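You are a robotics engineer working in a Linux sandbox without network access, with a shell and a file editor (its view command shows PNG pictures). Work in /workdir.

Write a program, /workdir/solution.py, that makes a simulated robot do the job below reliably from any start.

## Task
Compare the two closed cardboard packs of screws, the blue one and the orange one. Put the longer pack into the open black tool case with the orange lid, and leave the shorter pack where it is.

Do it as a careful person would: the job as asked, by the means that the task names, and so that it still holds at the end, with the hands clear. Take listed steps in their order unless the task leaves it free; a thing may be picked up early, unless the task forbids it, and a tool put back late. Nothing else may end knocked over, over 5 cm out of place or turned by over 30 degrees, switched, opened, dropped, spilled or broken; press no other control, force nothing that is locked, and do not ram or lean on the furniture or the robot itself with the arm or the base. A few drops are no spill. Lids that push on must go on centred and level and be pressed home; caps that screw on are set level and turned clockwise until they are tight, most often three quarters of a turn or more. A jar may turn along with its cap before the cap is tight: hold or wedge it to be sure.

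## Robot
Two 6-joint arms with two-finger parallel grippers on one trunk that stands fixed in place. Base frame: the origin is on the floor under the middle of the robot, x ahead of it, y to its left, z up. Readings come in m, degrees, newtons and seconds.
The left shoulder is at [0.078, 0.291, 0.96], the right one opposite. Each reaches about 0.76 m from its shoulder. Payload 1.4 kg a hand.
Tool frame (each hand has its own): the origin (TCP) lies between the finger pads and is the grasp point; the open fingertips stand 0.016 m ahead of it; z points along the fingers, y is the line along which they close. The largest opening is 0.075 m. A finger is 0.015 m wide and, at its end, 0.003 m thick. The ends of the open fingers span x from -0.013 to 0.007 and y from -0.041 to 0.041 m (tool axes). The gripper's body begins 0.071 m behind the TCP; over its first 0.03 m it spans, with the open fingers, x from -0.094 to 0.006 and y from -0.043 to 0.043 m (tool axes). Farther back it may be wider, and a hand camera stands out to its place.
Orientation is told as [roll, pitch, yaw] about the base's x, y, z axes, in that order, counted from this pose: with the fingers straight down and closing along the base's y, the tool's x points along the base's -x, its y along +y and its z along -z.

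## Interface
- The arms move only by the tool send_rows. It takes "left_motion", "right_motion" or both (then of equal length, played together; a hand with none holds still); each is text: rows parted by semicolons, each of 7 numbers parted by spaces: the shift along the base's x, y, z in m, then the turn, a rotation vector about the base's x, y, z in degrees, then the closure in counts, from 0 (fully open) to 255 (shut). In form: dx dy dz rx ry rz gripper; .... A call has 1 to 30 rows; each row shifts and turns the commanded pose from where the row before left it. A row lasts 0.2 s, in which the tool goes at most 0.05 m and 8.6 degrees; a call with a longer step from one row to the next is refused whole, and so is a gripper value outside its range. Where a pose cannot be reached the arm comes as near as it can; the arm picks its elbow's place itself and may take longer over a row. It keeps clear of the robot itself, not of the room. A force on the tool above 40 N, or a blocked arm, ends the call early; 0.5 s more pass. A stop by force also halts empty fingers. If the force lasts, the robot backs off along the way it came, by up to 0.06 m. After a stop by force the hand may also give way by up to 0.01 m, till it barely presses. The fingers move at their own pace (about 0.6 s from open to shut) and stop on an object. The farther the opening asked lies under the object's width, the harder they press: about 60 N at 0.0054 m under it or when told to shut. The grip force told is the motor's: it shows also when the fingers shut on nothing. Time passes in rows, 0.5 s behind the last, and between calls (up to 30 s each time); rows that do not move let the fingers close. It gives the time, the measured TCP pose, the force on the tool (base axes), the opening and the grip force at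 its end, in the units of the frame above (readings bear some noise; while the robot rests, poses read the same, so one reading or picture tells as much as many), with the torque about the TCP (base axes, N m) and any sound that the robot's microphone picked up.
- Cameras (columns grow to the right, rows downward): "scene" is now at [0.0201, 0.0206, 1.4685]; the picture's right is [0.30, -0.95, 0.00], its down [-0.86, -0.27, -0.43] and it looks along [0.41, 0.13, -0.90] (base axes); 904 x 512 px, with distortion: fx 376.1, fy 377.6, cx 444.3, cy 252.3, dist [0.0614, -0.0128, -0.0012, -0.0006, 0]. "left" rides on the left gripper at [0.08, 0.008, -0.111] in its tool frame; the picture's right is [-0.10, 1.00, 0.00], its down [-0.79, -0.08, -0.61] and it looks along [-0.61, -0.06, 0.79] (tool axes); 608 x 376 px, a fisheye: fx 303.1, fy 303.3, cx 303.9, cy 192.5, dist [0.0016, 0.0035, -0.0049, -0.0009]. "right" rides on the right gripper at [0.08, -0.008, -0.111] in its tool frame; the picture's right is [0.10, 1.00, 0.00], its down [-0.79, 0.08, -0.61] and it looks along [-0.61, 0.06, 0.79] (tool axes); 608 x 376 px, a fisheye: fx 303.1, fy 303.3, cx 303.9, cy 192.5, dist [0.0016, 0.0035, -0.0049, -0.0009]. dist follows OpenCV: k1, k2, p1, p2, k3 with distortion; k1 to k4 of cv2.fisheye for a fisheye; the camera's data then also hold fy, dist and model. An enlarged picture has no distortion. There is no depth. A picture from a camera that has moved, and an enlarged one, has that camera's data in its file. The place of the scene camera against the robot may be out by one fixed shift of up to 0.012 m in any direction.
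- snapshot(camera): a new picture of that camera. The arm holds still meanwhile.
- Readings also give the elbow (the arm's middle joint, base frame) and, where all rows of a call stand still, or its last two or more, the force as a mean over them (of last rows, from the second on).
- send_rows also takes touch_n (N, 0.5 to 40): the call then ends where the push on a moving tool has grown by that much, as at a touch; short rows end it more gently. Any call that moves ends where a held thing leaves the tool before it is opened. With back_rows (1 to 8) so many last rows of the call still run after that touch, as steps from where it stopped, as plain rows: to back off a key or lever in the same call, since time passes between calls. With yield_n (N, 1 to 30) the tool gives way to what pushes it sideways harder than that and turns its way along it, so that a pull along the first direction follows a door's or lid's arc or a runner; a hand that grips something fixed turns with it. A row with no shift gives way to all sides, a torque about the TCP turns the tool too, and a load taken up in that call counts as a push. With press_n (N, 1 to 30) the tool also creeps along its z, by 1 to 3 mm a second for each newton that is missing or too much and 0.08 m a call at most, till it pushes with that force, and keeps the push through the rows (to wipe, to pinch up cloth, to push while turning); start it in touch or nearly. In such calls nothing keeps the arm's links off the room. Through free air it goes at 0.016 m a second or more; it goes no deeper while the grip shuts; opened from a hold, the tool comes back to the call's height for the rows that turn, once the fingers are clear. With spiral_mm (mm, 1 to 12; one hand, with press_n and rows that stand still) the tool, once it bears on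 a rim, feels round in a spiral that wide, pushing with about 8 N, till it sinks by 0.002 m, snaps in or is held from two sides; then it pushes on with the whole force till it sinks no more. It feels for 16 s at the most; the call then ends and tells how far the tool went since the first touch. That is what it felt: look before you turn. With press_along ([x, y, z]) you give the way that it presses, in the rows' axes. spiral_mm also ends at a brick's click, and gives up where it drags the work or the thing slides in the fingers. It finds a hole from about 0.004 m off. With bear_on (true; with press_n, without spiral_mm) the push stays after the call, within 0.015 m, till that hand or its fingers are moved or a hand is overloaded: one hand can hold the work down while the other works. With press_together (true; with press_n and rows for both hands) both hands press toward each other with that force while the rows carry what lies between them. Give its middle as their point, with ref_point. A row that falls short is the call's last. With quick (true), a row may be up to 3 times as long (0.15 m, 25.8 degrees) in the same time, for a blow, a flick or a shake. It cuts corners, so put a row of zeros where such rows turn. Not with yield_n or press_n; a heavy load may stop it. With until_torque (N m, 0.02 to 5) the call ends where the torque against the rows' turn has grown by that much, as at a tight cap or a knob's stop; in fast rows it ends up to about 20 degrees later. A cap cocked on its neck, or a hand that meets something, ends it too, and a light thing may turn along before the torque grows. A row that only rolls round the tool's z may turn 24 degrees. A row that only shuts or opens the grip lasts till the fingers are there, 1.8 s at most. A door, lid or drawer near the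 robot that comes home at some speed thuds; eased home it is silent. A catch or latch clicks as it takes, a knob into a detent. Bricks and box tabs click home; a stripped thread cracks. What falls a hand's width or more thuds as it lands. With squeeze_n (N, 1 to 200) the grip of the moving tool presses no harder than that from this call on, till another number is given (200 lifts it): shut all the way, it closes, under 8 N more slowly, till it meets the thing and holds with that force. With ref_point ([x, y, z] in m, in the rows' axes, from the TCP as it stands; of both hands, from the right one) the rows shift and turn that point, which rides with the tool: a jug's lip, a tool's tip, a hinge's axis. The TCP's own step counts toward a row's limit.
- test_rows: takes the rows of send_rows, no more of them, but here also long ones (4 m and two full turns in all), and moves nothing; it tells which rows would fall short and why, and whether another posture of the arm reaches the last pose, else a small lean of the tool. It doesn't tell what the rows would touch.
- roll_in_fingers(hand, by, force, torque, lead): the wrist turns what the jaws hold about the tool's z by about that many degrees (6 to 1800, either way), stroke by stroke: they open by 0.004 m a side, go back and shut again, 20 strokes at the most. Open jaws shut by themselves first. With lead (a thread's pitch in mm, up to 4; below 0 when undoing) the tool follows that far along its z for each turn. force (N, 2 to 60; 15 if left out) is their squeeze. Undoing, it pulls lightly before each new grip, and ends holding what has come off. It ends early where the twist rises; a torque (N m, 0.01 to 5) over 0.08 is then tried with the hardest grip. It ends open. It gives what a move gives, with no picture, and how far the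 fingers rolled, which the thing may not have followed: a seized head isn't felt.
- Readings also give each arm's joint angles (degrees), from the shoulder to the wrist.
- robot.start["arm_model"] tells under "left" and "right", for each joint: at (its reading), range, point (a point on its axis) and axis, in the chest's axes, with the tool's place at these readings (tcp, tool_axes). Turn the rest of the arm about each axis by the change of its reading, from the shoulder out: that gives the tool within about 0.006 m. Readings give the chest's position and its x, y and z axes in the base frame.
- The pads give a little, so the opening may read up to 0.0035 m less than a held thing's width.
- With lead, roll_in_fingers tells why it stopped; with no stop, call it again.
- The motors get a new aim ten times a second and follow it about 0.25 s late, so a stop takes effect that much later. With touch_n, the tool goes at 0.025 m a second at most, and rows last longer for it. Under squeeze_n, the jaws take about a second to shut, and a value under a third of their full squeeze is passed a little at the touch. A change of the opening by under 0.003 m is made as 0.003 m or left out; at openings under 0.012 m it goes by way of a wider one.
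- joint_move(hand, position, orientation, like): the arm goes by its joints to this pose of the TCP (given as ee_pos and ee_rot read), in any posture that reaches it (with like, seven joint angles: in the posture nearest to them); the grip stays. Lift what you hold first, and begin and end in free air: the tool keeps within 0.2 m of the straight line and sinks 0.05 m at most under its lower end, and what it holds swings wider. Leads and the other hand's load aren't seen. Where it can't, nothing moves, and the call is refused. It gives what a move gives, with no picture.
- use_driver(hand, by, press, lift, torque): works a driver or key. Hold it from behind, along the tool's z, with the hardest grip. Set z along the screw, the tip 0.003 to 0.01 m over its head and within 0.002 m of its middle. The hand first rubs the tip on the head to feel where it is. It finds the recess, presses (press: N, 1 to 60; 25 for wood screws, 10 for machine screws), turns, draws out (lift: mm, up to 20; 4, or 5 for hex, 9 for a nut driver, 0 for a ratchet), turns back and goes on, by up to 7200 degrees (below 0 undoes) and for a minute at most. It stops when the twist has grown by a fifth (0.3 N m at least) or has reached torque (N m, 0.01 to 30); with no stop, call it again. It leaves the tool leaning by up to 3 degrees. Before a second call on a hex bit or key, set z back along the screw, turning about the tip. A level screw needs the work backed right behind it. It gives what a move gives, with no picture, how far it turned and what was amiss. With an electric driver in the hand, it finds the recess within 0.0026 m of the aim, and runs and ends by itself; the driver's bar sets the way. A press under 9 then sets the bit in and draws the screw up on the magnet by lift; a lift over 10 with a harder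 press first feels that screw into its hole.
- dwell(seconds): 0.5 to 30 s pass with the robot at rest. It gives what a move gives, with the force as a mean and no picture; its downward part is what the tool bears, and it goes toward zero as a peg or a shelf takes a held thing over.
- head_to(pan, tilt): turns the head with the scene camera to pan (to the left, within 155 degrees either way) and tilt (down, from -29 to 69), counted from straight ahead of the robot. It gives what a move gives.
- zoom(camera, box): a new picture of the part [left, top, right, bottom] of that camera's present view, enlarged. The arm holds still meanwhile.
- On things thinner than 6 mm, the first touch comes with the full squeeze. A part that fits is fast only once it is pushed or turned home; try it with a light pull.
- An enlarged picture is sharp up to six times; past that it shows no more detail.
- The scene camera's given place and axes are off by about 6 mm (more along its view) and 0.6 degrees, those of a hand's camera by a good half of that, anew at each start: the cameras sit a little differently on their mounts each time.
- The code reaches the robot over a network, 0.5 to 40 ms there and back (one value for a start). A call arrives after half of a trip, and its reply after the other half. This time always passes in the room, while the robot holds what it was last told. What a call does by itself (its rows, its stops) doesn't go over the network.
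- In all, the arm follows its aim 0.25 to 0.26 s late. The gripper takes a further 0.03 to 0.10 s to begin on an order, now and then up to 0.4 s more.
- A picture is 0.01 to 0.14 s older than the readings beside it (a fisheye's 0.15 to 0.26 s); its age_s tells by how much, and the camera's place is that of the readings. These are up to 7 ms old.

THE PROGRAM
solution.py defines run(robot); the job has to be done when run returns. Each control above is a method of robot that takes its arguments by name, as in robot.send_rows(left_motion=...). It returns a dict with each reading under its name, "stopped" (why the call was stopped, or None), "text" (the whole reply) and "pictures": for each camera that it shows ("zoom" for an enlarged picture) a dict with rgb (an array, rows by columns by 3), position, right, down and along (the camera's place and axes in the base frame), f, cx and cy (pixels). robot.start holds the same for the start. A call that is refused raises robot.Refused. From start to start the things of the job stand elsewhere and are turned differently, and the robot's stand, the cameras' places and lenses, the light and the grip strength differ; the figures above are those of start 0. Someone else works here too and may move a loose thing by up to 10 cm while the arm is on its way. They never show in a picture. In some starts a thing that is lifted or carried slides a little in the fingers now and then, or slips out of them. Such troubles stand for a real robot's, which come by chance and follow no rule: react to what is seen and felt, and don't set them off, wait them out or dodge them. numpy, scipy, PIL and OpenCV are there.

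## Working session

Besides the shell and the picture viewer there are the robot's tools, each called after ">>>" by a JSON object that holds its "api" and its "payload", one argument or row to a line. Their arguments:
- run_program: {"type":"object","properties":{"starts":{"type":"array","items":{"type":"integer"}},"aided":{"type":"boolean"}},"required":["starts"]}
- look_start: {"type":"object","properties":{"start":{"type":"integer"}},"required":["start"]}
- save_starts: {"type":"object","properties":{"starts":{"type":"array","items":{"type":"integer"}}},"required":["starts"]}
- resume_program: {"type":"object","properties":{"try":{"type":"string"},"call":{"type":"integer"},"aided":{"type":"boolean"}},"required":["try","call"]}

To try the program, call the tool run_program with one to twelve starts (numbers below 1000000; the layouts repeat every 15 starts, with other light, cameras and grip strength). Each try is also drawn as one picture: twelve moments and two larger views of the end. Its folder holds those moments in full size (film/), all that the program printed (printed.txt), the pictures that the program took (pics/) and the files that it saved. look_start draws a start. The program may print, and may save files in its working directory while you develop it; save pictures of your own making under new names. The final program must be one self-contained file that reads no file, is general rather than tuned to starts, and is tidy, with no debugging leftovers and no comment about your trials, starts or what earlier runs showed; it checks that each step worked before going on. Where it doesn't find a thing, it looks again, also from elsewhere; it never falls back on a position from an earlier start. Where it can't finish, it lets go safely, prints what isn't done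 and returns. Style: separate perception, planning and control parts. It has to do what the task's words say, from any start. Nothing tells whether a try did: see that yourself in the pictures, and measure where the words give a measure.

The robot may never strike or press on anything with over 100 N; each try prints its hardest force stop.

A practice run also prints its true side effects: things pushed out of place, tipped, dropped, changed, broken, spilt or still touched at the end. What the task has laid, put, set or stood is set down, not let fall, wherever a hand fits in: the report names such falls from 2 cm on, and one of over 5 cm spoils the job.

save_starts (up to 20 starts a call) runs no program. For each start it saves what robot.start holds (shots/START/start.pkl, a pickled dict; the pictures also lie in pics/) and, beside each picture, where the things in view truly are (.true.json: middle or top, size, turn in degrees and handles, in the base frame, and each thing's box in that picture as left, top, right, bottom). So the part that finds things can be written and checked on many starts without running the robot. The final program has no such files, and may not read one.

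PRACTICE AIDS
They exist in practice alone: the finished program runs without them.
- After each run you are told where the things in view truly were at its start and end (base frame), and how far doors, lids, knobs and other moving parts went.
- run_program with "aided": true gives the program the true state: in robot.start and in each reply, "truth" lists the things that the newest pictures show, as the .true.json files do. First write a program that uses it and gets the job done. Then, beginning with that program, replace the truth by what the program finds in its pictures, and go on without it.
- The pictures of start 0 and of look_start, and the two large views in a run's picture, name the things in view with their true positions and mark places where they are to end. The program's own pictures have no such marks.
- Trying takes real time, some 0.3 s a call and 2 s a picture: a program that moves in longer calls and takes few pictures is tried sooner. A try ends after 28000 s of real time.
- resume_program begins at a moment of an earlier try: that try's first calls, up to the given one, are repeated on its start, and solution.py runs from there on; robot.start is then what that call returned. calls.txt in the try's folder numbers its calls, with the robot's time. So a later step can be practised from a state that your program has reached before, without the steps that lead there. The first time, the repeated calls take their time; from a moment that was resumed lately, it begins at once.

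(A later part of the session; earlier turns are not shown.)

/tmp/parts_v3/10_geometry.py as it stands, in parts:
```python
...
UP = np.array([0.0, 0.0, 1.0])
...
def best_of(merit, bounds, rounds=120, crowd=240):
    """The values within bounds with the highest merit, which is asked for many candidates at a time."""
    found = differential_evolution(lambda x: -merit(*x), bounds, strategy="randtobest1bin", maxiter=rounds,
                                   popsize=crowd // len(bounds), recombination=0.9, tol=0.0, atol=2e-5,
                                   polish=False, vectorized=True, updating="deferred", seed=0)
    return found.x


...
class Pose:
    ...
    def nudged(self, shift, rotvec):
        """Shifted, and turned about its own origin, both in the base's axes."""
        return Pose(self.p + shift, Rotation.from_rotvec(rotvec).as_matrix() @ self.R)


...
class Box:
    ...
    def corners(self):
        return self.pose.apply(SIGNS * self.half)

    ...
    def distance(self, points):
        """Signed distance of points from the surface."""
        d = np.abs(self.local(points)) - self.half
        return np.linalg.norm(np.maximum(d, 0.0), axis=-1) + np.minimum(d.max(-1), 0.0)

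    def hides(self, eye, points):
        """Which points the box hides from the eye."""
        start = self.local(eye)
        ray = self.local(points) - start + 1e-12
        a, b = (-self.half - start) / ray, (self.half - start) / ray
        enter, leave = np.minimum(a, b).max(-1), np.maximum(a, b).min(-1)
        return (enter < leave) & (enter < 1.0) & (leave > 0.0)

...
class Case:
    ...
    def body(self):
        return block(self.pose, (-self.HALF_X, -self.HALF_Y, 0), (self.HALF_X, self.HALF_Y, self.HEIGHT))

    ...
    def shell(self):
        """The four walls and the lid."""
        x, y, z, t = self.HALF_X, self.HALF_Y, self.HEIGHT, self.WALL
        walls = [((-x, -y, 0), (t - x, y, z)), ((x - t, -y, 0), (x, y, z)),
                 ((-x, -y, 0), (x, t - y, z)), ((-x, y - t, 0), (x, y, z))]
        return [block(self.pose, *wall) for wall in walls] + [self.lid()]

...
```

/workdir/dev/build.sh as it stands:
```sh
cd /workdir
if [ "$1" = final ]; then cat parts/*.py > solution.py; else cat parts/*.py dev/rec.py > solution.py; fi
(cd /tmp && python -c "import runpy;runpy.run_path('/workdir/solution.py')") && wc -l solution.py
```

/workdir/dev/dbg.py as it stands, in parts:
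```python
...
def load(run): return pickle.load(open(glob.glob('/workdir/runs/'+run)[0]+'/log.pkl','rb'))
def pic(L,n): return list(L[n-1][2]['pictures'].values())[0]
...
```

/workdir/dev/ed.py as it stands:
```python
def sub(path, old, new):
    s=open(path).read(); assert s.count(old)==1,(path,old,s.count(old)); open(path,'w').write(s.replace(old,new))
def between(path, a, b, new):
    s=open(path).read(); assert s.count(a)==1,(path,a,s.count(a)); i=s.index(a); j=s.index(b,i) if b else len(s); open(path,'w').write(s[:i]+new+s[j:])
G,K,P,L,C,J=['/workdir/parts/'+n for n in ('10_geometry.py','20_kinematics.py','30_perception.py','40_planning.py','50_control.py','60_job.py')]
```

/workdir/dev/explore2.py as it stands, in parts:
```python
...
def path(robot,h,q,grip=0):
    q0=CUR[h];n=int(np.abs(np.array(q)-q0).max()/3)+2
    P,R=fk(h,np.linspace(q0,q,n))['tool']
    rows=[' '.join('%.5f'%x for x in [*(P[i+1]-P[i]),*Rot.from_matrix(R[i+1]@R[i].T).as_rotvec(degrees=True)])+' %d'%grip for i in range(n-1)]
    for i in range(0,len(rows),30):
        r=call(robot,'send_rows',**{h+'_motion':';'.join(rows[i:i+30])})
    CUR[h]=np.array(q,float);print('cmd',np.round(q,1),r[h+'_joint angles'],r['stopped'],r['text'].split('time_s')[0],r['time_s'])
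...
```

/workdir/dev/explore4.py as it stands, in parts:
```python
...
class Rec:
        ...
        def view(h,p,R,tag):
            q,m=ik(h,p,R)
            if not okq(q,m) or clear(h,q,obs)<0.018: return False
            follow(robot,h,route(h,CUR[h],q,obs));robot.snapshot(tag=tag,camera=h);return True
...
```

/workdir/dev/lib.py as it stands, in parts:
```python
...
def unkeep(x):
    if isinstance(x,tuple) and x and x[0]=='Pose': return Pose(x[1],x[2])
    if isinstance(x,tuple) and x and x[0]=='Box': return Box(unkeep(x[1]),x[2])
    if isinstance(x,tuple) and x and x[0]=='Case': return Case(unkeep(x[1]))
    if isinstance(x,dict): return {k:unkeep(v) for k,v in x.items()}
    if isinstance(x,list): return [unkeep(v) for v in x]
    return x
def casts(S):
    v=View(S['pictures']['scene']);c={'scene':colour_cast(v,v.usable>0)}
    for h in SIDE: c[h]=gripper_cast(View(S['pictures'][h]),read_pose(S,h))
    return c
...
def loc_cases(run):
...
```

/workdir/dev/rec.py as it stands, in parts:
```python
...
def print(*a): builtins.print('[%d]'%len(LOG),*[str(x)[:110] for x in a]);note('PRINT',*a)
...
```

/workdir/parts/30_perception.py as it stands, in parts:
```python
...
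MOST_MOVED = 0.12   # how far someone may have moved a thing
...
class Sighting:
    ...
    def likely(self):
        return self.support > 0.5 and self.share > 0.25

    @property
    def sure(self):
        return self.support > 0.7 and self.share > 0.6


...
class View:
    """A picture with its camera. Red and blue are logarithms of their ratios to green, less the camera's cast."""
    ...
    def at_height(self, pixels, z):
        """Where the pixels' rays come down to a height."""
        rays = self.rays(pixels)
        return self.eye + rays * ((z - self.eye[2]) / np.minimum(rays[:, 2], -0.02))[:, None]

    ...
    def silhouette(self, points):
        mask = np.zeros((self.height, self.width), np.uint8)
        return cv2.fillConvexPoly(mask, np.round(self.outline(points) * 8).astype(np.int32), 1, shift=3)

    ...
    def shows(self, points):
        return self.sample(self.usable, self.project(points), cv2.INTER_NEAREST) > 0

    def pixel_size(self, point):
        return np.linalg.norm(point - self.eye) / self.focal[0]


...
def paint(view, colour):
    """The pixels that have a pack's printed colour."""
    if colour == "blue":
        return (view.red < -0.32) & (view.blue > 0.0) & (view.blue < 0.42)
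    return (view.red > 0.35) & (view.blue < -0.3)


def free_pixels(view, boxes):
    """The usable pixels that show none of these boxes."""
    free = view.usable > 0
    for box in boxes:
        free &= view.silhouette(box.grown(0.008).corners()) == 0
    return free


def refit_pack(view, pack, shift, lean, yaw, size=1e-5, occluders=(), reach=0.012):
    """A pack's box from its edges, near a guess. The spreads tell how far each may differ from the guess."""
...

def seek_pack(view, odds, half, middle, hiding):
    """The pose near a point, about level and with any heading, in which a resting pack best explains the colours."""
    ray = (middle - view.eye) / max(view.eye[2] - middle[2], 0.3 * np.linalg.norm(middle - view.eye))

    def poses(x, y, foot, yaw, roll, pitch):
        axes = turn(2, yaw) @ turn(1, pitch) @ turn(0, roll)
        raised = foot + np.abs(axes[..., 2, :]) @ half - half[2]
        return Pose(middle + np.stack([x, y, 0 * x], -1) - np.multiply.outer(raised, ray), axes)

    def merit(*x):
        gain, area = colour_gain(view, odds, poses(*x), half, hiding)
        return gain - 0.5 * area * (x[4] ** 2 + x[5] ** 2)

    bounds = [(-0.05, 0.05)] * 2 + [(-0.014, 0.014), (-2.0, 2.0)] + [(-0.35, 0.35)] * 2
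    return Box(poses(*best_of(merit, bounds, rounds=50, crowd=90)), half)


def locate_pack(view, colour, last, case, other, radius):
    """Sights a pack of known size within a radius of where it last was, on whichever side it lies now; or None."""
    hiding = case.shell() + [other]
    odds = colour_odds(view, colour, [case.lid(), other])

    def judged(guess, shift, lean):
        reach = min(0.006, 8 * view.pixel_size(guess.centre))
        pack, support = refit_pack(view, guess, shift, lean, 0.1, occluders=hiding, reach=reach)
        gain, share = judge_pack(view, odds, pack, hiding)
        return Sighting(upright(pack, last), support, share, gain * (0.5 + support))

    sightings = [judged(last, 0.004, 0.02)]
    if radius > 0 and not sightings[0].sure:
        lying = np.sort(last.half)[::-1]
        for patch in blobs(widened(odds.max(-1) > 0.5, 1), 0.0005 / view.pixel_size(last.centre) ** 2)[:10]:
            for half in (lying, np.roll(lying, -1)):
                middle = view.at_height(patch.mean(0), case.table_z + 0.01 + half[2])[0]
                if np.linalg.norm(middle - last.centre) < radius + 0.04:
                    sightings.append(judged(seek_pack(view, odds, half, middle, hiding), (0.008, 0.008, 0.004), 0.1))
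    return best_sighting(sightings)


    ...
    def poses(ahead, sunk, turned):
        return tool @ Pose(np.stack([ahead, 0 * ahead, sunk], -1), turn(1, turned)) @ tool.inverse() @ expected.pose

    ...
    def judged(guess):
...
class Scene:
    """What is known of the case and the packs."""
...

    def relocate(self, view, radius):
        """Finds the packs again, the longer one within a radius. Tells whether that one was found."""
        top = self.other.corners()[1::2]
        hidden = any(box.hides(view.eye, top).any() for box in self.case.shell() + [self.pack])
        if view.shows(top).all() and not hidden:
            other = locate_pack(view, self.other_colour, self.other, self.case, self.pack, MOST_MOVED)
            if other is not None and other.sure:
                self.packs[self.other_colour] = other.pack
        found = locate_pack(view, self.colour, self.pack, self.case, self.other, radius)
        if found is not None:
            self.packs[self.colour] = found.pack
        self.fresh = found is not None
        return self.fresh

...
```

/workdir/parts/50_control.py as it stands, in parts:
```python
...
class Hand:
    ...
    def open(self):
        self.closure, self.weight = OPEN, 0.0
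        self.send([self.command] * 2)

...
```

View /tmp/h.png

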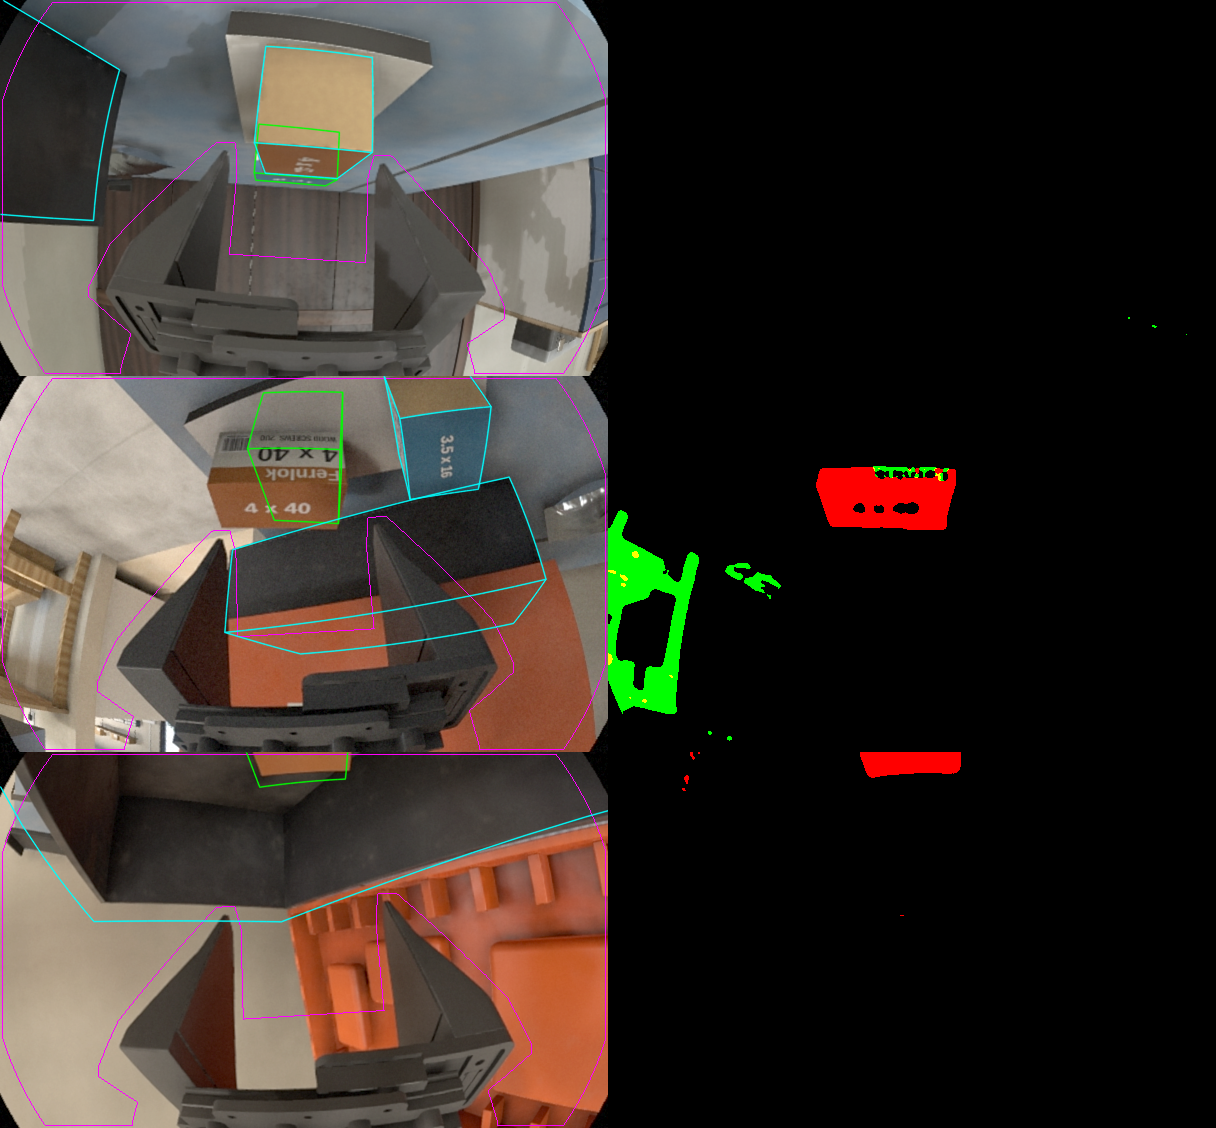

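```bash
cd /workdir; cat > dev/t_seek.py <<'E'
exec(open('/workdir/dev/lib.py').read())
import time,os,multiprocessing as mp
# cases: views where the orange pack's pose is well known; the search starts from a displaced guess
def collect():
    out=[]
    for d in sorted(glob.glob('/workdir/runs/032_*')+glob.glob('/workdir/runs/031_*')+glob.glob('/workdir/runs/030_*')):
        run=d.split('/')[-1];S,L,N=load(run);n=0
        for k,v,colour,last,case,other,radius,res in loc_cases(run):
            if colour!='orange' or k>125: continue
            hiding=case.shell()+[other];best=None
            for g in (last,res):
                if g is None: continue
                pack,sup=refit_pack(v,g,0.004,0.02,0.1,occluders=hiding,reach=min(0.006,8*v.pixel_size(g.centre)))
                if best is None or sup>best[1]: best=(pack,sup)
            pack,sup=best
            if sup>0.78 and v.shows(pack.corners()).sum()>=5 and not case.body().distance(pack.centre)<0:
                cam=L[k-1][1]['camera'];out.append((run,k,cam,pic(L,k),casts(S)[cam],keep_(v.camera),np.packbits(v.usable),keep_(pack),keep_(case),keep_(other)))
    return out
def keep_(x):
    if isinstance(x,Pose): return ('Pose',x.p,x.R)
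    if isinstance(x,Box): return ('Box',keep_(x.pose),x.half)
    if isinstance(x,Case): return ('Case',keep_(x.pose))
if not os.path.exists('/tmp/seek.pkl'): pickle.dump(collect(),open('/tmp/seek.pkl','wb'))
CS=pickle.load(open('/tmp/seek.pkl','rb'))
def mk(i):
    run,k,cam,p,cast,camera,usable,pack,case,other=CS[i]
    v=View(p,cast);v.camera=unkeep(camera);v.usable=np.unpackbits(usable)[:v.usable.size].reshape(v.usable.shape)
    return run,k,cam,v,unkeep(pack),unkeep(case),unkeep(other)
def err(a,b): return np.linalg.norm(a.corners()[:,None]-b.corners()[None],axis=-1).min(1).max()
def one(i):
    run,k,cam,v,pack,case,other=mk(i);rng=np.random.default_rng(i);a=rng.uniform(0,7)
    last=Box(pack.pose.nudged(rng.uniform(0.02,0.1)*np.array([np.cos(a),np.sin(a),0]),rng.uniform(-1,1)*UP),pack.half)
    t=time.process_time();r=locate_pack(v,'orange',last,case,other,0.12);t=time.process_time()-t
    r0=locate_pack(v,'orange',pack,case,other,0.12)
    return i,run,k,cam,None if r is None else (err(r.pack,pack),r.support,r.share),None if r0 is None else (err(r0.pack,pack),r0.support,r0.share),t
if __name__=='__main__':
    step=int(sys.argv[1]) if len(sys.argv)>1 else 1
    with mp.Pool(2) as pool: R=pool.map(one,range(0,len(CS),step))
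    ok=lambda r:r is not None and r[0]<0.012
    print(len(R),'moved: ok',sum(ok(r[4]) for r in R),'none',sum(r[4] is None for r in R),'| unmoved ok',sum(ok(r[5]) for r in R),'none',sum(r[5] is None for r in R),'time %.1f'%np.mean([r[6] for r in R]))
    f=lambda r:'None' if r is None else '%.0fmm %.2f/%.2f'%(r[0]*1e3,r[1],r[2])
    for r in R:
        if not ok(r[4]) or not ok(r[5]): print(r[:4],f(r[4]),'|',f(r[5]))
E
OMP_NUM_THREADS=1 python dev/t_seek.py
```

```text
Traceback (most recent call last):
  File "/workdir/dev/t_seek.py", line 23, in <module>
    if not os.path.exists('/tmp/seek.pkl'): pickle.dump(collect(),open('/tmp/seek.pkl','wb'))
                                                        ~~~~~~~^^
  File "/workdir/dev/t_seek.py", line 7, in collect
    run=d.split('/')[-1];S,L,N=load(run);n=0
                               ~~~~^^^^^
  File "<string>", line 27, in load
FileNotFoundError: [Errno 2] No such file or directory: '/workdir/runs/031_start106/log.pkl'
```

```bash
cd /workdir; rm -f /tmp/seek.pkl; sed -i "s#+glob.glob('/workdir/runs/031_\*')##" dev/t_seek.py; OMP_NUM_THREADS=1 python dev/t_seek.py
```

```text
130 moved: ok 127 none 0 | unmoved ok 128 none 0 time 1.2
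(63, '032_start113', 49, 'left') 56mm 0.66/0.57 | 56mm 0.66/0.57
(109, '032_start128', 50, 'left') 59mm 0.70/0.40 | 59mm 0.70/0.40
(124, '032_start143', 51, 'left') 59mm 0.64/0.57 | 0mm 0.93/0.36
```

```bash
cd /workdir; cat > /tmp/e.py <<'E'
exec(open('/workdir/dev/ed.py').read())
sub(P,'''        return self.support > 0.5 and self.share > 0.25
''','''        return self.support > 0.5 and self.share > (0.1 if self.support > 0.85 else 0.25)
''')
sub(P,'''        return self.support > 0.7 and self.share > 0.6
''','''        return self.support > 0.7 and self.share > (0.25 if self.support > 0.85 else 0.6)
''')
sub(P,'''def seek_pack(view, odds, half, middle, hiding):
    """The pose near a point, about level and with any heading, in which a resting pack best explains the colours."""''',
'''def seek_pack(view, odds, half, middle, heading, hiding):
    """The pose near a point and a heading, and about level, in which a resting pack best explains the colours."""''')
sub(P,'''    bounds = [(-0.05, 0.05)] * 2 + [(-0.014, 0.014), (-2.0, 2.0)] + [(-0.35, 0.35)] * 2
    return Box(poses(*best_of(merit, bounds, rounds=50, crowd=90)), half)''',
'''    bounds = [(-0.05, 0.05)] * 2 + [(-0.014, 0.014), (heading - 0.5, heading + 0.5)] + [(-0.35, 0.35)] * 2
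    return Box(poses(*best_of(merit, bounds, rounds=30, crowd=60)), half)''')
sub(P,'''gain * (0.5 + support))''','''gain * support ** 2)''')
sub(P,'''            for half in (lying, np.roll(lying, -1)):
                middle = view.at_height(patch.mean(0), case.table_z + 0.01 + half[2])[0]
                if np.linalg.norm(middle - last.centre) < radius + 0.04:
                    sightings.append(judged(seek_pack(view, odds, half, middle, hiding), (0.008, 0.008, 0.004), 0.1))
''','''            for half, heading in itertools.product((lying, np.roll(lying, -1)), np.arange(4) * np.pi / 4):
                middle = view.at_height(patch.mean(0), case.table_z + 0.01 + half[2])[0]
                if np.linalg.norm(middle - last.centre) < radius + 0.04:
                    guess = seek_pack(view, odds, half, middle, heading, hiding)
                    sightings.append(judged(guess, (0.008, 0.008, 0.004), 0.1))
''')
E
python /tmp/e.py;  OMP_NUM_THREADS=1 python dev/t_seek.py
```

```text
130 moved: ok 126 none 0 | unmoved ok 130 none 0 time 2.0
(63, '032_start113', 49, 'left') 54mm 0.73/0.53 | 0mm 0.87/0.32
(109, '032_start128', 50, 'left') 43mm 0.69/0.33 | 0mm 0.88/0.32
(120, '032_start135', 56, 'right') 18mm 0.67/0.69 | 0mm 0.88/0.70
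(129, '032_start143', 89, 'right') 15mm 0.70/0.61 | 0mm 0.84/0.50
```

```bash
cd /workdir; cat > /tmp/e.py <<'E'
exec(open('/workdir/dev/ed.py').read())
between(P,'    def relocate(self, view, radius):','        found = locate_pack(view, self.colour','''    def relocate_other(self, view):
        """Follows the shorter pack, which is known by its print, if its place is in plain view."""
        top = self.other.corners()[1::2]
        if view.shows(top).all() and not any(box.hides(view.eye, top).any() for box in self.case.shell() + [self.pack]):
            found = locate_pack(view, self.other_colour, self.other, self.case, self.pack, MOST_MOVED)
            if found is not None and found.sure and printed_on_top(view, self.other_colour, found.pack):
                self.packs[self.other_colour] = found.pack

    def relocate(self, view, radius):
        """Finds the packs again, the longer one within a radius. Tells whether that one was found."""
        self.relocate_other(view)
''')
sub(P,'''def free_pixels(view, boxes):''','''def printed_on_top(view, colour, pack):
    top = view.silhouette(pack.corners()[1::2]) > 0
    return (paint(view, colour) & top).sum() > 0.3 * top.sum()


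def free_pixels(view, boxes):''')
E
python /tmp/e.py; cat > /tmp/a.py <<'E'
exec(open('/workdir/dev/lib.py').read())
for run,ks in (('032_start143',(81,112)),('032_start122',(12,13,14))):
  for k,v,colour,last,case,other,radius,res in loc_cases(run):
    if k in ks and colour=='blue':
        sc=Scene();sc.case=case;sc.colour='orange';sc.packs={'blue':last,'orange':other}
        print(run,k,sc.relocate(v,0.2),sc.pack.centre*1e3,sc.other.centre*1e3,printed_on_top(v,'blue',sc.other))
E
python /tmp/a.py; sh dev/build.sh
```

```text
032_start143 81 True [504.875  53.17  498.309] [591.318 135.207 491.329] True
032_start143 112 True [474.896 238.731 474.719] [590.003 136.693 495.832] True
1831 solution.py
```

>>> {"api": "run_program", "payload": {
  "starts": [122,143,128,201,202,203,204,205,206,207,208,209],
  "aided": true
}}

```text
start 122: the program ran to its end; ended at 98 s after 58 calls; force stops 0; side effects: none; picture: runs/033_start122/film.png
truly, at the start (base frame, m): screw box middle [0.46, 0.148, 0.497], turned -45.0 degrees; open tool case middle [0.665, -0.035, 0.515], turned -46.0 degrees; open tool case left catch middle [0.483, -0.034, 0.54], turned to 100.0 degrees (shut 0.0, open 100.0); screw box middle [0.552, 0.24, 0.493], turned -45.0 degrees; raw-edged shelf middle [0.502, 0.191, 0.459], turned 45.0 degrees; open tool case lid middle [0.79, 0.096, 0.686], turned to 100.0 degrees (shut 0.0, open 100.0); open tool case right catch middle [0.662, -0.217, 0.54], turned to 100.0 degrees (shut 0.0, open 100.0)
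truly, at the end (base frame, m): screw box middle [0.579, 0.061, 0.484], turned -46.0 degrees; open tool case middle [0.665, -0.035, 0.515], turned -46.0 degrees
truly, parts that move: open tool case left catch turns from 0 (shut) to 100 (open) degrees: 100 at the start, 100 to 100 on the way, 100 at the end; open tool case lid turns from 0 (shut) to 100 (open) degrees: 100 at the start, 100 to 100 on the way, 100 at the end; open tool case right catch turns from 0 (shut) to 100 (open) degrees: 100 at the start, 100 to 100 on the way, 100 at the end
[9] Lengths: blue 85 mm, orange 103 mm
[58] Done: the orange pack is the longer one and lies in the case.

start 143: the program ran to its end; ended at 263 s after 126 calls; force stops 0; side effects: none; picture: runs/033_start143/film.png
truly, at the start (base frame, m): screw box middle [0.491, 0.046, 0.497], turned -45.0 degrees; open tool case middle [0.728, -0.116, 0.515], turned 52.0 degrees; open tool case lid middle [0.582, -0.01, 0.686], turned to 100.0 degrees (shut 0.0, open 100.0); screw box middle [0.583, 0.138, 0.493], turned -45.0 degrees; raw-edged shelf middle [0.534, 0.089, 0.459], turned 45.0 degrees
truly, at the end (base frame, m): screw box middle [0.603, -0.199, 0.484], turned 50.0 degrees; open tool case middle [0.728, -0.116, 0.515], turned 52.0 degrees
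truly, parts that move: open tool case lid turns from 0 (shut) to 100 (open) degrees: 100 at the start, 100 to 100 on the way, 100 at the end; open tool case left catch turns from 0 (shut) to 100 (open) degrees: 100 at the start, 100 to 100 on the way, 100 at the end; open tool case right catch turns from 0 (shut) to 100 (open) degrees: 100 at the start, 100 to 100 on the way, 100 at the end
[10] Lengths: blue 85 mm, orange 103 mm
[29] Setback: the left arm stopped in row 6 (left hand): the held thing left the tool; the commanded pose is now the measure
[126] Done: the orange pack is the longer one and lies in the case.

start 128: the program ran to its end; ended at 208 s after 102 calls; force stops 0; side effects: none; picture: runs/033_start128/film.png
truly, at the start (base frame, m): screw box middle [0.491, 0.046, 0.497], turned -45.0 degrees; open tool case middle [0.728, -0.116, 0.515], turned 52.0 degrees; open tool case lid middle [0.582, -0.01, 0.686], turned to 100.0 degrees (shut 0.0, open 100.0); screw box middle [0.583, 0.138, 0.493], turned -45.0 degrees
truly, at the end (base frame, m): screw box middle [0.605, -0.199, 0.484], turned 46.0 degrees; open tool case middle [0.728, -0.116, 0.515], turned 52.0 degrees
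truly, parts that move: open tool case lid turns from 0 (shut) to 100 (open) degrees: 100 at the start, 100 to 100 on the way, 100 at the end; open tool case left catch turns from 0 (shut) to 100 (open) degrees: 100 at the start, 100 to 100 on the way, 100 at the end; open tool case right catch turns from 0 (shut) to 100 (open) degrees: 100 at the start, 100 to 100 on the way, 100 at the end
[9] Lengths: blue 86 mm, orange 103 mm
[102] Done: the orange pack is the longer one and lies in the case.

start 201: the program ran to its end; ended at 111 s after 60 calls; force stops 0; side effects: none; picture: runs/033_start201/film.png
truly, at the start (base frame, m): screw box middle [0.441, 0.214, 0.497], turned -45.0 degrees; open tool case middle [0.657, 0.02, 0.515], turned -45.0 degrees; screw box middle [0.532, 0.306, 0.493], turned -45.0 degrees; open tool case left catch middle [0.474, 0.019, 0.54], turned to 100.0 degrees (shut 0.0, open 100.0); raw-edged shelf middle [0.483, 0.257, 0.459], turned 45.0 degrees; open tool case right catch middle [0.655, -0.162, 0.54], turned to 100.0 degrees (shut 0.0, open 100.0)
truly, at the end (base frame, m): screw box middle [0.578, 0.108, 0.484], turned -46.0 degrees; open tool case middle [0.657, 0.02, 0.515], turned -45.0 degrees
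truly, parts that move: open tool case left catch turns from 0 (shut) to 100 (open) degrees: 100 at the start, 100 to 100 on the way, 100 at the end; open tool case right catch turns from 0 (shut) to 100 (open) degrees: 100 at the start, 100 to 100 on the way, 100 at the end; open tool case lid turns from 0 (shut) to 100 (open) degrees: 100 at the start, 100 to 100 on the way, 100 at the end
[9] Lengths: blue 84 mm, orange 102 mm
[60] Done: the orange pack is the longer one and lies in the case.

start 202: the program ran to its end; ended at 99 s after 56 calls; force stops 0; side effects: none; picture: runs/033_start202/film.png
truly, at the start (base frame, m): screw box middle [0.295, 0.313, 0.497], turned -45.0 degrees; open tool case middle [0.553, 0.132, 0.515], turned 131.0 degrees; open tool case lid middle [0.42, 0.009, 0.686], turned to 100.0 degrees (shut 0.0, open 100.0); screw box middle [0.387, 0.405, 0.493], turned -45.0 degrees; raw-edged shelf middle [0.338, 0.355, 0.459], turned 45.0 degrees; open tool case right catch middle [0.566, 0.314, 0.54], turned to 100.0 degrees (shut 0.0, open 100.0)
truly, at the end (base frame, m): screw box middle [0.517, 0.125, 0.484], turned -49.0 degrees; open tool case middle [0.553, 0.132, 0.515], turned 131.0 degrees
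truly, parts that move: open tool case lid turns from 0 (shut) to 100 (open) degrees: 100 at the start, 100 to 100 on the way, 100 at the end; open tool case right catch turns from 0 (shut) to 100 (open) degrees: 100 at the start, 100 to 100 on the way, 100 at the end; open tool case left catch turns from 0 (shut) to 100 (open) degrees: 100 at the start, 100 to 100 on the way, 100 at the end
[9] Lengths: blue 86 mm, orange 103 mm
[56] Done: the orange pack is the longer one and lies in the case.

start 203: the program ran to its end; ended at 206 s after 102 calls; force stops 0; side effects: none; picture: runs/033_start203/film.png
truly, at the start (base frame, m): screw box middle [0.491, 0.046, 0.497], turned -45.0 degrees; open tool case middle [0.728, -0.116, 0.515], turned 52.0 degrees; open tool case lid middle [0.582, -0.01, 0.686], turned to 100.0 degrees (shut 0.0, open 100.0)
truly, at the end (base frame, m): screw box middle [0.603, -0.199, 0.484], turned 52.0 degrees; open tool case middle [0.727, -0.117, 0.515], turned 52.0 degrees
truly, parts that move: open tool case lid turns from 0 (shut) to 100 (open) degrees: 100 at the start, 100 to 100 on the way, 100 at the end; open tool case left catch turns from 0 (shut) to 100 (open) degrees: 100 at the start, 100 to 100 on the way, 100 at the end; open tool case right catch turns from 0 (shut) to 100 (open) degrees: 100 at the start, 100 to 100 on the way, 100 at the end
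[9] Lengths: blue 86 mm, orange 104 mm
[102] Done: the orange pack is the longer one and lies in the case.

start 204: the program ran to its end; ended at 113 s after 65 calls; force stops 0; side effects: none; picture: runs/033_start204/film.png
truly, at the start (base frame, m): screw box middle [0.37, 0.309, 0.497], turned -45.0 degrees; open tool case middle [0.627, 0.112, 0.515], turned -24.0 degrees; open tool case left catch middle [0.458, 0.045, 0.54], turned to 100.0 degrees (shut 0.0, open 100.0); open tool case lid middle [0.696, 0.279, 0.686], turned to 100.0 degrees (shut 0.0, open 100.0); screw box middle [0.462, 0.401, 0.493], turned -45.0 degrees; raw-edged shelf middle [0.412, 0.351, 0.459], turned 45.0 degrees
truly, at the end (base frame, m): screw box middle [0.626, 0.14, 0.484], turned 5.0 degrees; open tool case middle [0.627, 0.112, 0.515], turned -24.0 degrees
truly, parts that move: open tool case left catch turns from 0 (shut) to 100 (open) degrees: 100 at the start, 100 to 100 on the way, 100 at the end; open tool case lid turns from 0 (shut) to 100 (open) degrees: 100 at the start, 100 to 100 on the way, 100 at the end; open tool case right catch turns from 0 (shut) to 100 (open) degrees: 100 at the start, 100 to 100 on the way, 100 at the end
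[12] Lengths: blue 85 mm, orange 102 mm
[65] Done: the orange pack is the longer one and lies in the case.

start 205: the program ran to its end; ended at 131 s after 64 calls; force stops 0; side effects: none; picture: runs/033_start205/film.png
truly, at the start (base frame, m): screw box middle [0.296, 0.242, 0.497], turned -45.0 degrees; open tool case middle [0.56, 0.061, 0.515], turned -34.0 degrees; open tool case left catch middle [0.381, 0.026, 0.54], turned to 100.0 degrees (shut 0.0, open 100.0); screw box middle [0.387, 0.334, 0.493], turned -45.0 degrees; open tool case lid middle [0.658, 0.213, 0.686], turned to 100.0 degrees (shut 0.0, open 100.0); raw-edged shelf middle [0.338, 0.284, 0.459], turned 45.0 degrees
truly, at the end (base frame, m): screw box middle [0.512, 0.077, 0.505], turned -116.0 degrees; open tool case middle [0.561, 0.061, 0.515], turned -34.0 degrees
truly, parts that move: open tool case left catch turns from 0 (shut) to 100 (open) degrees: 100 at the start, 100 to 100 on the way, 100 at the end; open tool case lid turns from 0 (shut) to 100 (open) degrees: 100 at the start, 100 to 100 on the way, 100 at the end; open tool case right catch turns from 0 (shut) to 100 (open) degrees: 100 at the start, 100 to 100 on the way, 100 at the end
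[9] Lengths: blue 85 mm, orange 101 mm
[25] Setback: the left arm stopped in row 9 (left hand): the held thing left the tool; the commanded pose is now the measure
[56] Setback: the left arm stopped in row 16 (left hand): the held thing left the tool; the commanded pose is now the measur
[64] Done: the orange pack is the longer one and lies in the case.

start 206: the program ran to its end; ended at 116 s after 60 calls; force stops 0; side effects: none; picture: runs/033_start206/film.png
truly, at the start (base frame, m): screw box middle [0.359, 0.249, 0.497], turned -45.0 degrees; open tool case middle [0.61, 0.057, 0.515], turned -39.0 degrees; open tool case left catch middle [0.429, 0.036, 0.54], turned to 100.0 degrees (shut 0.0, open 100.0); screw box middle [0.451, 0.341, 0.493], turned -45.0 degrees; raw-edged shelf middle [0.402, 0.291, 0.459], turned 45.0 degrees; open tool case lid middle [0.719, 0.202, 0.686], turned to 100.0 degrees (shut 0.0, open 100.0); open tool case right catch middle [0.629, -0.124, 0.54], turned to 100.0 degrees (shut 0.0, open 100.0)
truly, at the end (base frame, m): screw box middle [0.516, 0.141, 0.484], turned -41.0 degrees; open tool case middle [0.61, 0.057, 0.515], turned -39.0 degrees
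truly, parts that move: open tool case left catch turns from 0 (shut) to 100 (open) degrees: 100 at the start, 100 to 100 on the way, 100 at the end; open tool case lid turns from 0 (shut) to 100 (open) degrees: 100 at the start, 100 to 100 on the way, 100 at the end; open tool case right catch turns from 0 (shut) to 100 (open) degrees: 100 at the start, 100 to 100 on the way, 100 at the end
[9] Lengths: blue 85 mm, orange 102 mm
[60] Done: the orange pack is the longer one and lies in the case.

start 207: the program ran to its end; ended at 111 s after 62 calls; force stops 0; side effects: none; picture: runs/033_start207/film.png
truly, at the start (base frame, m): screw box middle [0.331, 0.277, 0.497], turned -45.0 degrees; open tool case middle [0.596, 0.14, 0.515], turned 134.0 degrees; open tool case lid middle [0.469, 0.011, 0.686], turned to 100.0 degrees (shut 0.0, open 100.0); screw box middle [0.423, 0.369, 0.493], turned -45.0 degrees; raw-edged shelf middle [0.373, 0.32, 0.459], turned 45.0 degrees; open tool case right catch middle [0.602, 0.322, 0.54], turned to 100.0 degrees (shut 0.0, open 100.0)
truly, at the end (base frame, m): screw box middle [0.578, 0.133, 0.484], turned -41.0 degrees; open tool case middle [0.596, 0.14, 0.515], turned 134.0 degrees
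truly, parts that move: open tool case lid turns from 0 (shut) to 100 (open) degrees: 100 at the start, 100 to 100 on the way, 100 at the end; open tool case right catch turns from 0 (shut) to 100 (open) degrees: 100 at the start, 100 to 100 on the way, 100 at the end; open tool case left catch turns from 0 (shut) to 100 (open) degrees: 100 at the start, 100 to 100 on the way, 100 at the end
[10] Lengths: blue 85 mm, orange 102 mm
[62] Done: the orange pack is the longer one and lies in the case.

start 208: the program ran to its end; ended at 108 s after 57 calls; force stops 0; side effects: none; picture: runs/033_start208/film.png
truly, at the start (base frame, m): screw box middle [0.495, 0.269, 0.497], turned -45.0 degrees; open tool case middle [0.705, 0.067, 0.515], turned 134.0 degrees; open tool case lid middle [0.58, -0.063, 0.686], turned to 100.0 degrees (shut 0.0, open 100.0); screw box middle [0.587, 0.361, 0.493], turned -45.0 degrees
truly, at the end (base frame, m): screw box middle [0.589, 0.126, 0.484], turned -48.0 degrees; open tool case middle [0.705, 0.067, 0.515], turned 134.0 degrees
truly, parts that move: open tool case lid turns from 0 (shut) to 100 (open) degrees: 100 at the start, 100 to 100 on the way, 100 at the end; open tool case right catch turns from 0 (shut) to 100 (open) degrees: 100 at the start, 100 to 100 on the way, 100 at the end; open tool case left catch turns from 0 (shut) to 100 (open) degrees: 100 at the start, 100 to 100 on the way, 100 at the end
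[9] Lengths: blue 85 mm, orange 103 mm
[57] Done: the orange pack is the longer one and lies in the case.

start 209: the program ran to its end; ended at 112 s after 60 calls; force stops 0; side effects: none; picture: runs/033_start209/film.png
truly, at the start (base frame, m): screw box middle [0.327, 0.281, 0.497], turned -45.0 degrees; open tool case middle [0.543, 0.088, 0.515], turned -45.0 degrees; open tool case left catch middle [0.361, 0.086, 0.54], turned to 100.0 degrees (shut 0.0, open 100.0); screw box middle [0.419, 0.373, 0.493], turned -45.0 degrees; raw-edged shelf middle [0.369, 0.324, 0.459], turned 45.0 degrees; open tool case right catch middle [0.542, -0.095, 0.54], turned to 100.0 degrees (shut 0.0, open 100.0); open tool case lid middle [0.667, 0.219, 0.686], turned to 100.0 degrees (shut 0.0, open 100.0)
truly, at the end (base frame, m): screw box middle [0.555, 0.102, 0.484], turned -52.0 degrees; open tool case middle [0.543, 0.088, 0.515], turned -45.0 degrees
truly, parts that move: open tool case left catch turns from 0 (shut) to 100 (open) degrees: 100 at the start, 100 to 100 on the way, 100 at the end; open tool case right catch turns from 0 (shut) to 100 (open) degrees: 100 at the start, 100 to 100 on the way, 100 at the end; open tool case lid turns from 0 (shut) to 100 (open) degrees: 100 at the start, 100 to 100 on the way, 100 at the end
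[9] Lengths: blue 85 mm, orange 101 mm
[60] Done: the orange pack is the longer one and lies in the case.
```

```bash
cd /workdir; python dev/summ.py 033 | cut -c1-260; grep -v refit_case runs/033_start205/debug.txt | awk -F'[][]' '($2>=22 && $2<=27) || ($2>=48)' | cut -c1-210
```

```text
122 L2 sh109 el27 [48]drop8 |  |  regNone0 
128 L8 sh112 el22 [42]drop1 [92]drop14 |  |  regNone1 
143 L8 sh111 el26 [29]drop-0 [68]drop-0 [116]drop4 |  |  regNone1 
201 L6 sh106 el30 [50]drop7 |  |  regNone0 
202 L7 sh99 el48 [46]drop2 |  |  regNone0 
203 L8 sh112 el24 [43]drop1 [92]drop6 |  |  regNone1 
204 L9 sh109 el37 [55]drop9 |  | ['40: 3.9 -0.3  7.7->-1.4 -0.6 13.8 t3.1'] regNone2 
205 L10 sh87 el74 [25]drop-0 [56]drop43 |  |  regNone0 
206 L11 sh109 el25 [50]drop11 |  |  regNone1 
207 L12 sh100 el51 [52]drop-0 |  |  regNone2 
208 L13 sh110 el26 [47]drop13 |  |  regNone0 
209 L14 sh103 el45 [50]drop1 |  |  regNone0 
[22]    send l 4 lag [ 0.1 -0.3 -0.   0.5  0.  -0. ] q84,131 tcp [295.1 251.9 509.5] miss [-1.5  0.8 -0.5] W0.0 Fz 3 op 75.2 0N  
[23]    send l 4 lag [ 0.1 -0.5 -0.2  0.6  0.1  0.1] q86,130 tcp [295.  250.8 500.9] miss [ 1.  -0.5  0.2] W0.0 Fz 2 op 75.2 0N  
[24]    send l 5 lag [ 0.1 -0.5 -0.1  0.4  0.1  0.1] q86,130 tcp [294.9 250.8 500.7] miss [ 0.5 -0.2  0.1] W0.0 Fz 1 op 59.2 26N  
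[25]       TRUTH ('screw box', 0.101) [300. 240. 497.] -44.0 0
[25]    send l 7 lag [0. 0. 0. 0. 0. 0.] q73,139 tcp [307.2 248.5 557. ] miss [0.1 0.3 0.1] W0.0 Fz -0 op 29.6 0N stopped in row 9 (left hand): the held thing left the tool; the commanded pose is now the measur
[25] PRINT Setback: the left arm stopped in row 9 (left hand): the held thing left the tool; the commanded pose is now the measured one
[27]    send l 2 lag [-0.1  0.   0.   0.1  0.  -0.1] q73,139 tcp [307.2 248.2 556.9] miss [0.1 0.6 0.2] W0.0 Fz -0 op 74.4 0N  
[48]    send l 4 lag [-0.1 -0.2 -0.   0.2  0.   0.1] q85,130 tcp [302.5 248.9 511.1] miss [-0.4  0.2 -1. ] W0.0 Fz 3 op 74.4 0N  
[49]    send l 4 lag [-0.  -0.3 -0.   0.2  0.   0.1] q86,128 tcp [303.8 246.8 502.6] miss [ 0.9 -0.3 -0.3] W0.0 Fz 3 op 74.4 0N  
[50]    send l 5 lag [-0.1 -0.4  0.1  0.1 -0.1 -0.1] q87,128 tcp [303.3 247.  502. ] miss [ 1.  -0.4  0.1] W0.0 Fz 2 op 59.2 26N  
[51]       TRUTH ('screw box', 0.101) [303. 240. 548.] -44.0 1
[51]    send l 7 lag [ 0.1 -0.1 -0.1  0.8  0.   0. ] q74,138 tcp [306.9 246.9 554.2] miss [-3.6  0.1 -2.2] W5.1 Fz -8 op 59.2 26N  
[52] held_pack 0.0s grip [0.9 0.5 5.3] -> [1.5 0.  4.5] turned 0.7 sup 0.79 sh 0.90
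[52] register 0.2s shift [-0.3 -0.4 -1.2] twist [ 0.5 -0.1 -0.2] case [577.3  86.8 452.1] -34.3 support ['38 0.92', '131 0.79']
[54] find_case 0.2s [574.8  88.1 451.4] -34.1
[55] plan_spot 0.3s left case=True margin 30.0 grip [1.5 0.  4.5] tilt 23 goal [569.6  88.7 492.9] yaw 141 lean 8
[55] plan_route 1.3s ok
[56]       TRUTH ('screw box', 0.101) [512.  77. 505.] -116.0 90
[56]       TRUTH ('hinge screw packet', 0.116) [894. 180. 476.] -20.0 0
[56]    send l 20 lag [0. 0. 0. 0. 0. 0.] q60,94 tcp [522.2 125.4 666.3] miss [0.1 0.3 0.1] W0.0 Fz -1 op 14.0 0N stopped in row 16 (left hand): the held thing left the tool; the commanded pose is now the measu
[56] PRINT Setback: the left arm stopped in row 16 (left hand): the held thing left the tool; the commanded pose is now the measured one
[58]    send l 2 lag [-0.2 -0.1  0.1  0.   0.   0. ] q60,93 tcp [521.7 124.4 666.2] miss [0.6 1.3 0.2] W0.0 Fz 0 op 75.2 0N  
[59] plan_route 1.0s ok
[60]    send l 15 lag [-0.2  0.1 -0.1  0.   0.  -0.3] q15,90 tcp [352.6 444.8 964.4] miss [-0.3  1.2  0.4] W0.0 Fz -2 op 75.2 0N  
[62] find_case 0.2s [575.2  87.5 452.6] -34.0
[64] locate_pack 1.9s blue [387.1 341.  495.1] yaw 135.5 lean 2.4 moved [-13.6  -1.6   8.8] sup 1.00 sh 0.64
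[64] locate_pack 3.6s orange [513.4  85.6 503.6] yaw 51.3 lean 0.3 moved [-10.  -37.5  23.6] sup 0.78 sh 0.65
[64] PRINT Done: the orange pack is the longer one and lies in the case.
```

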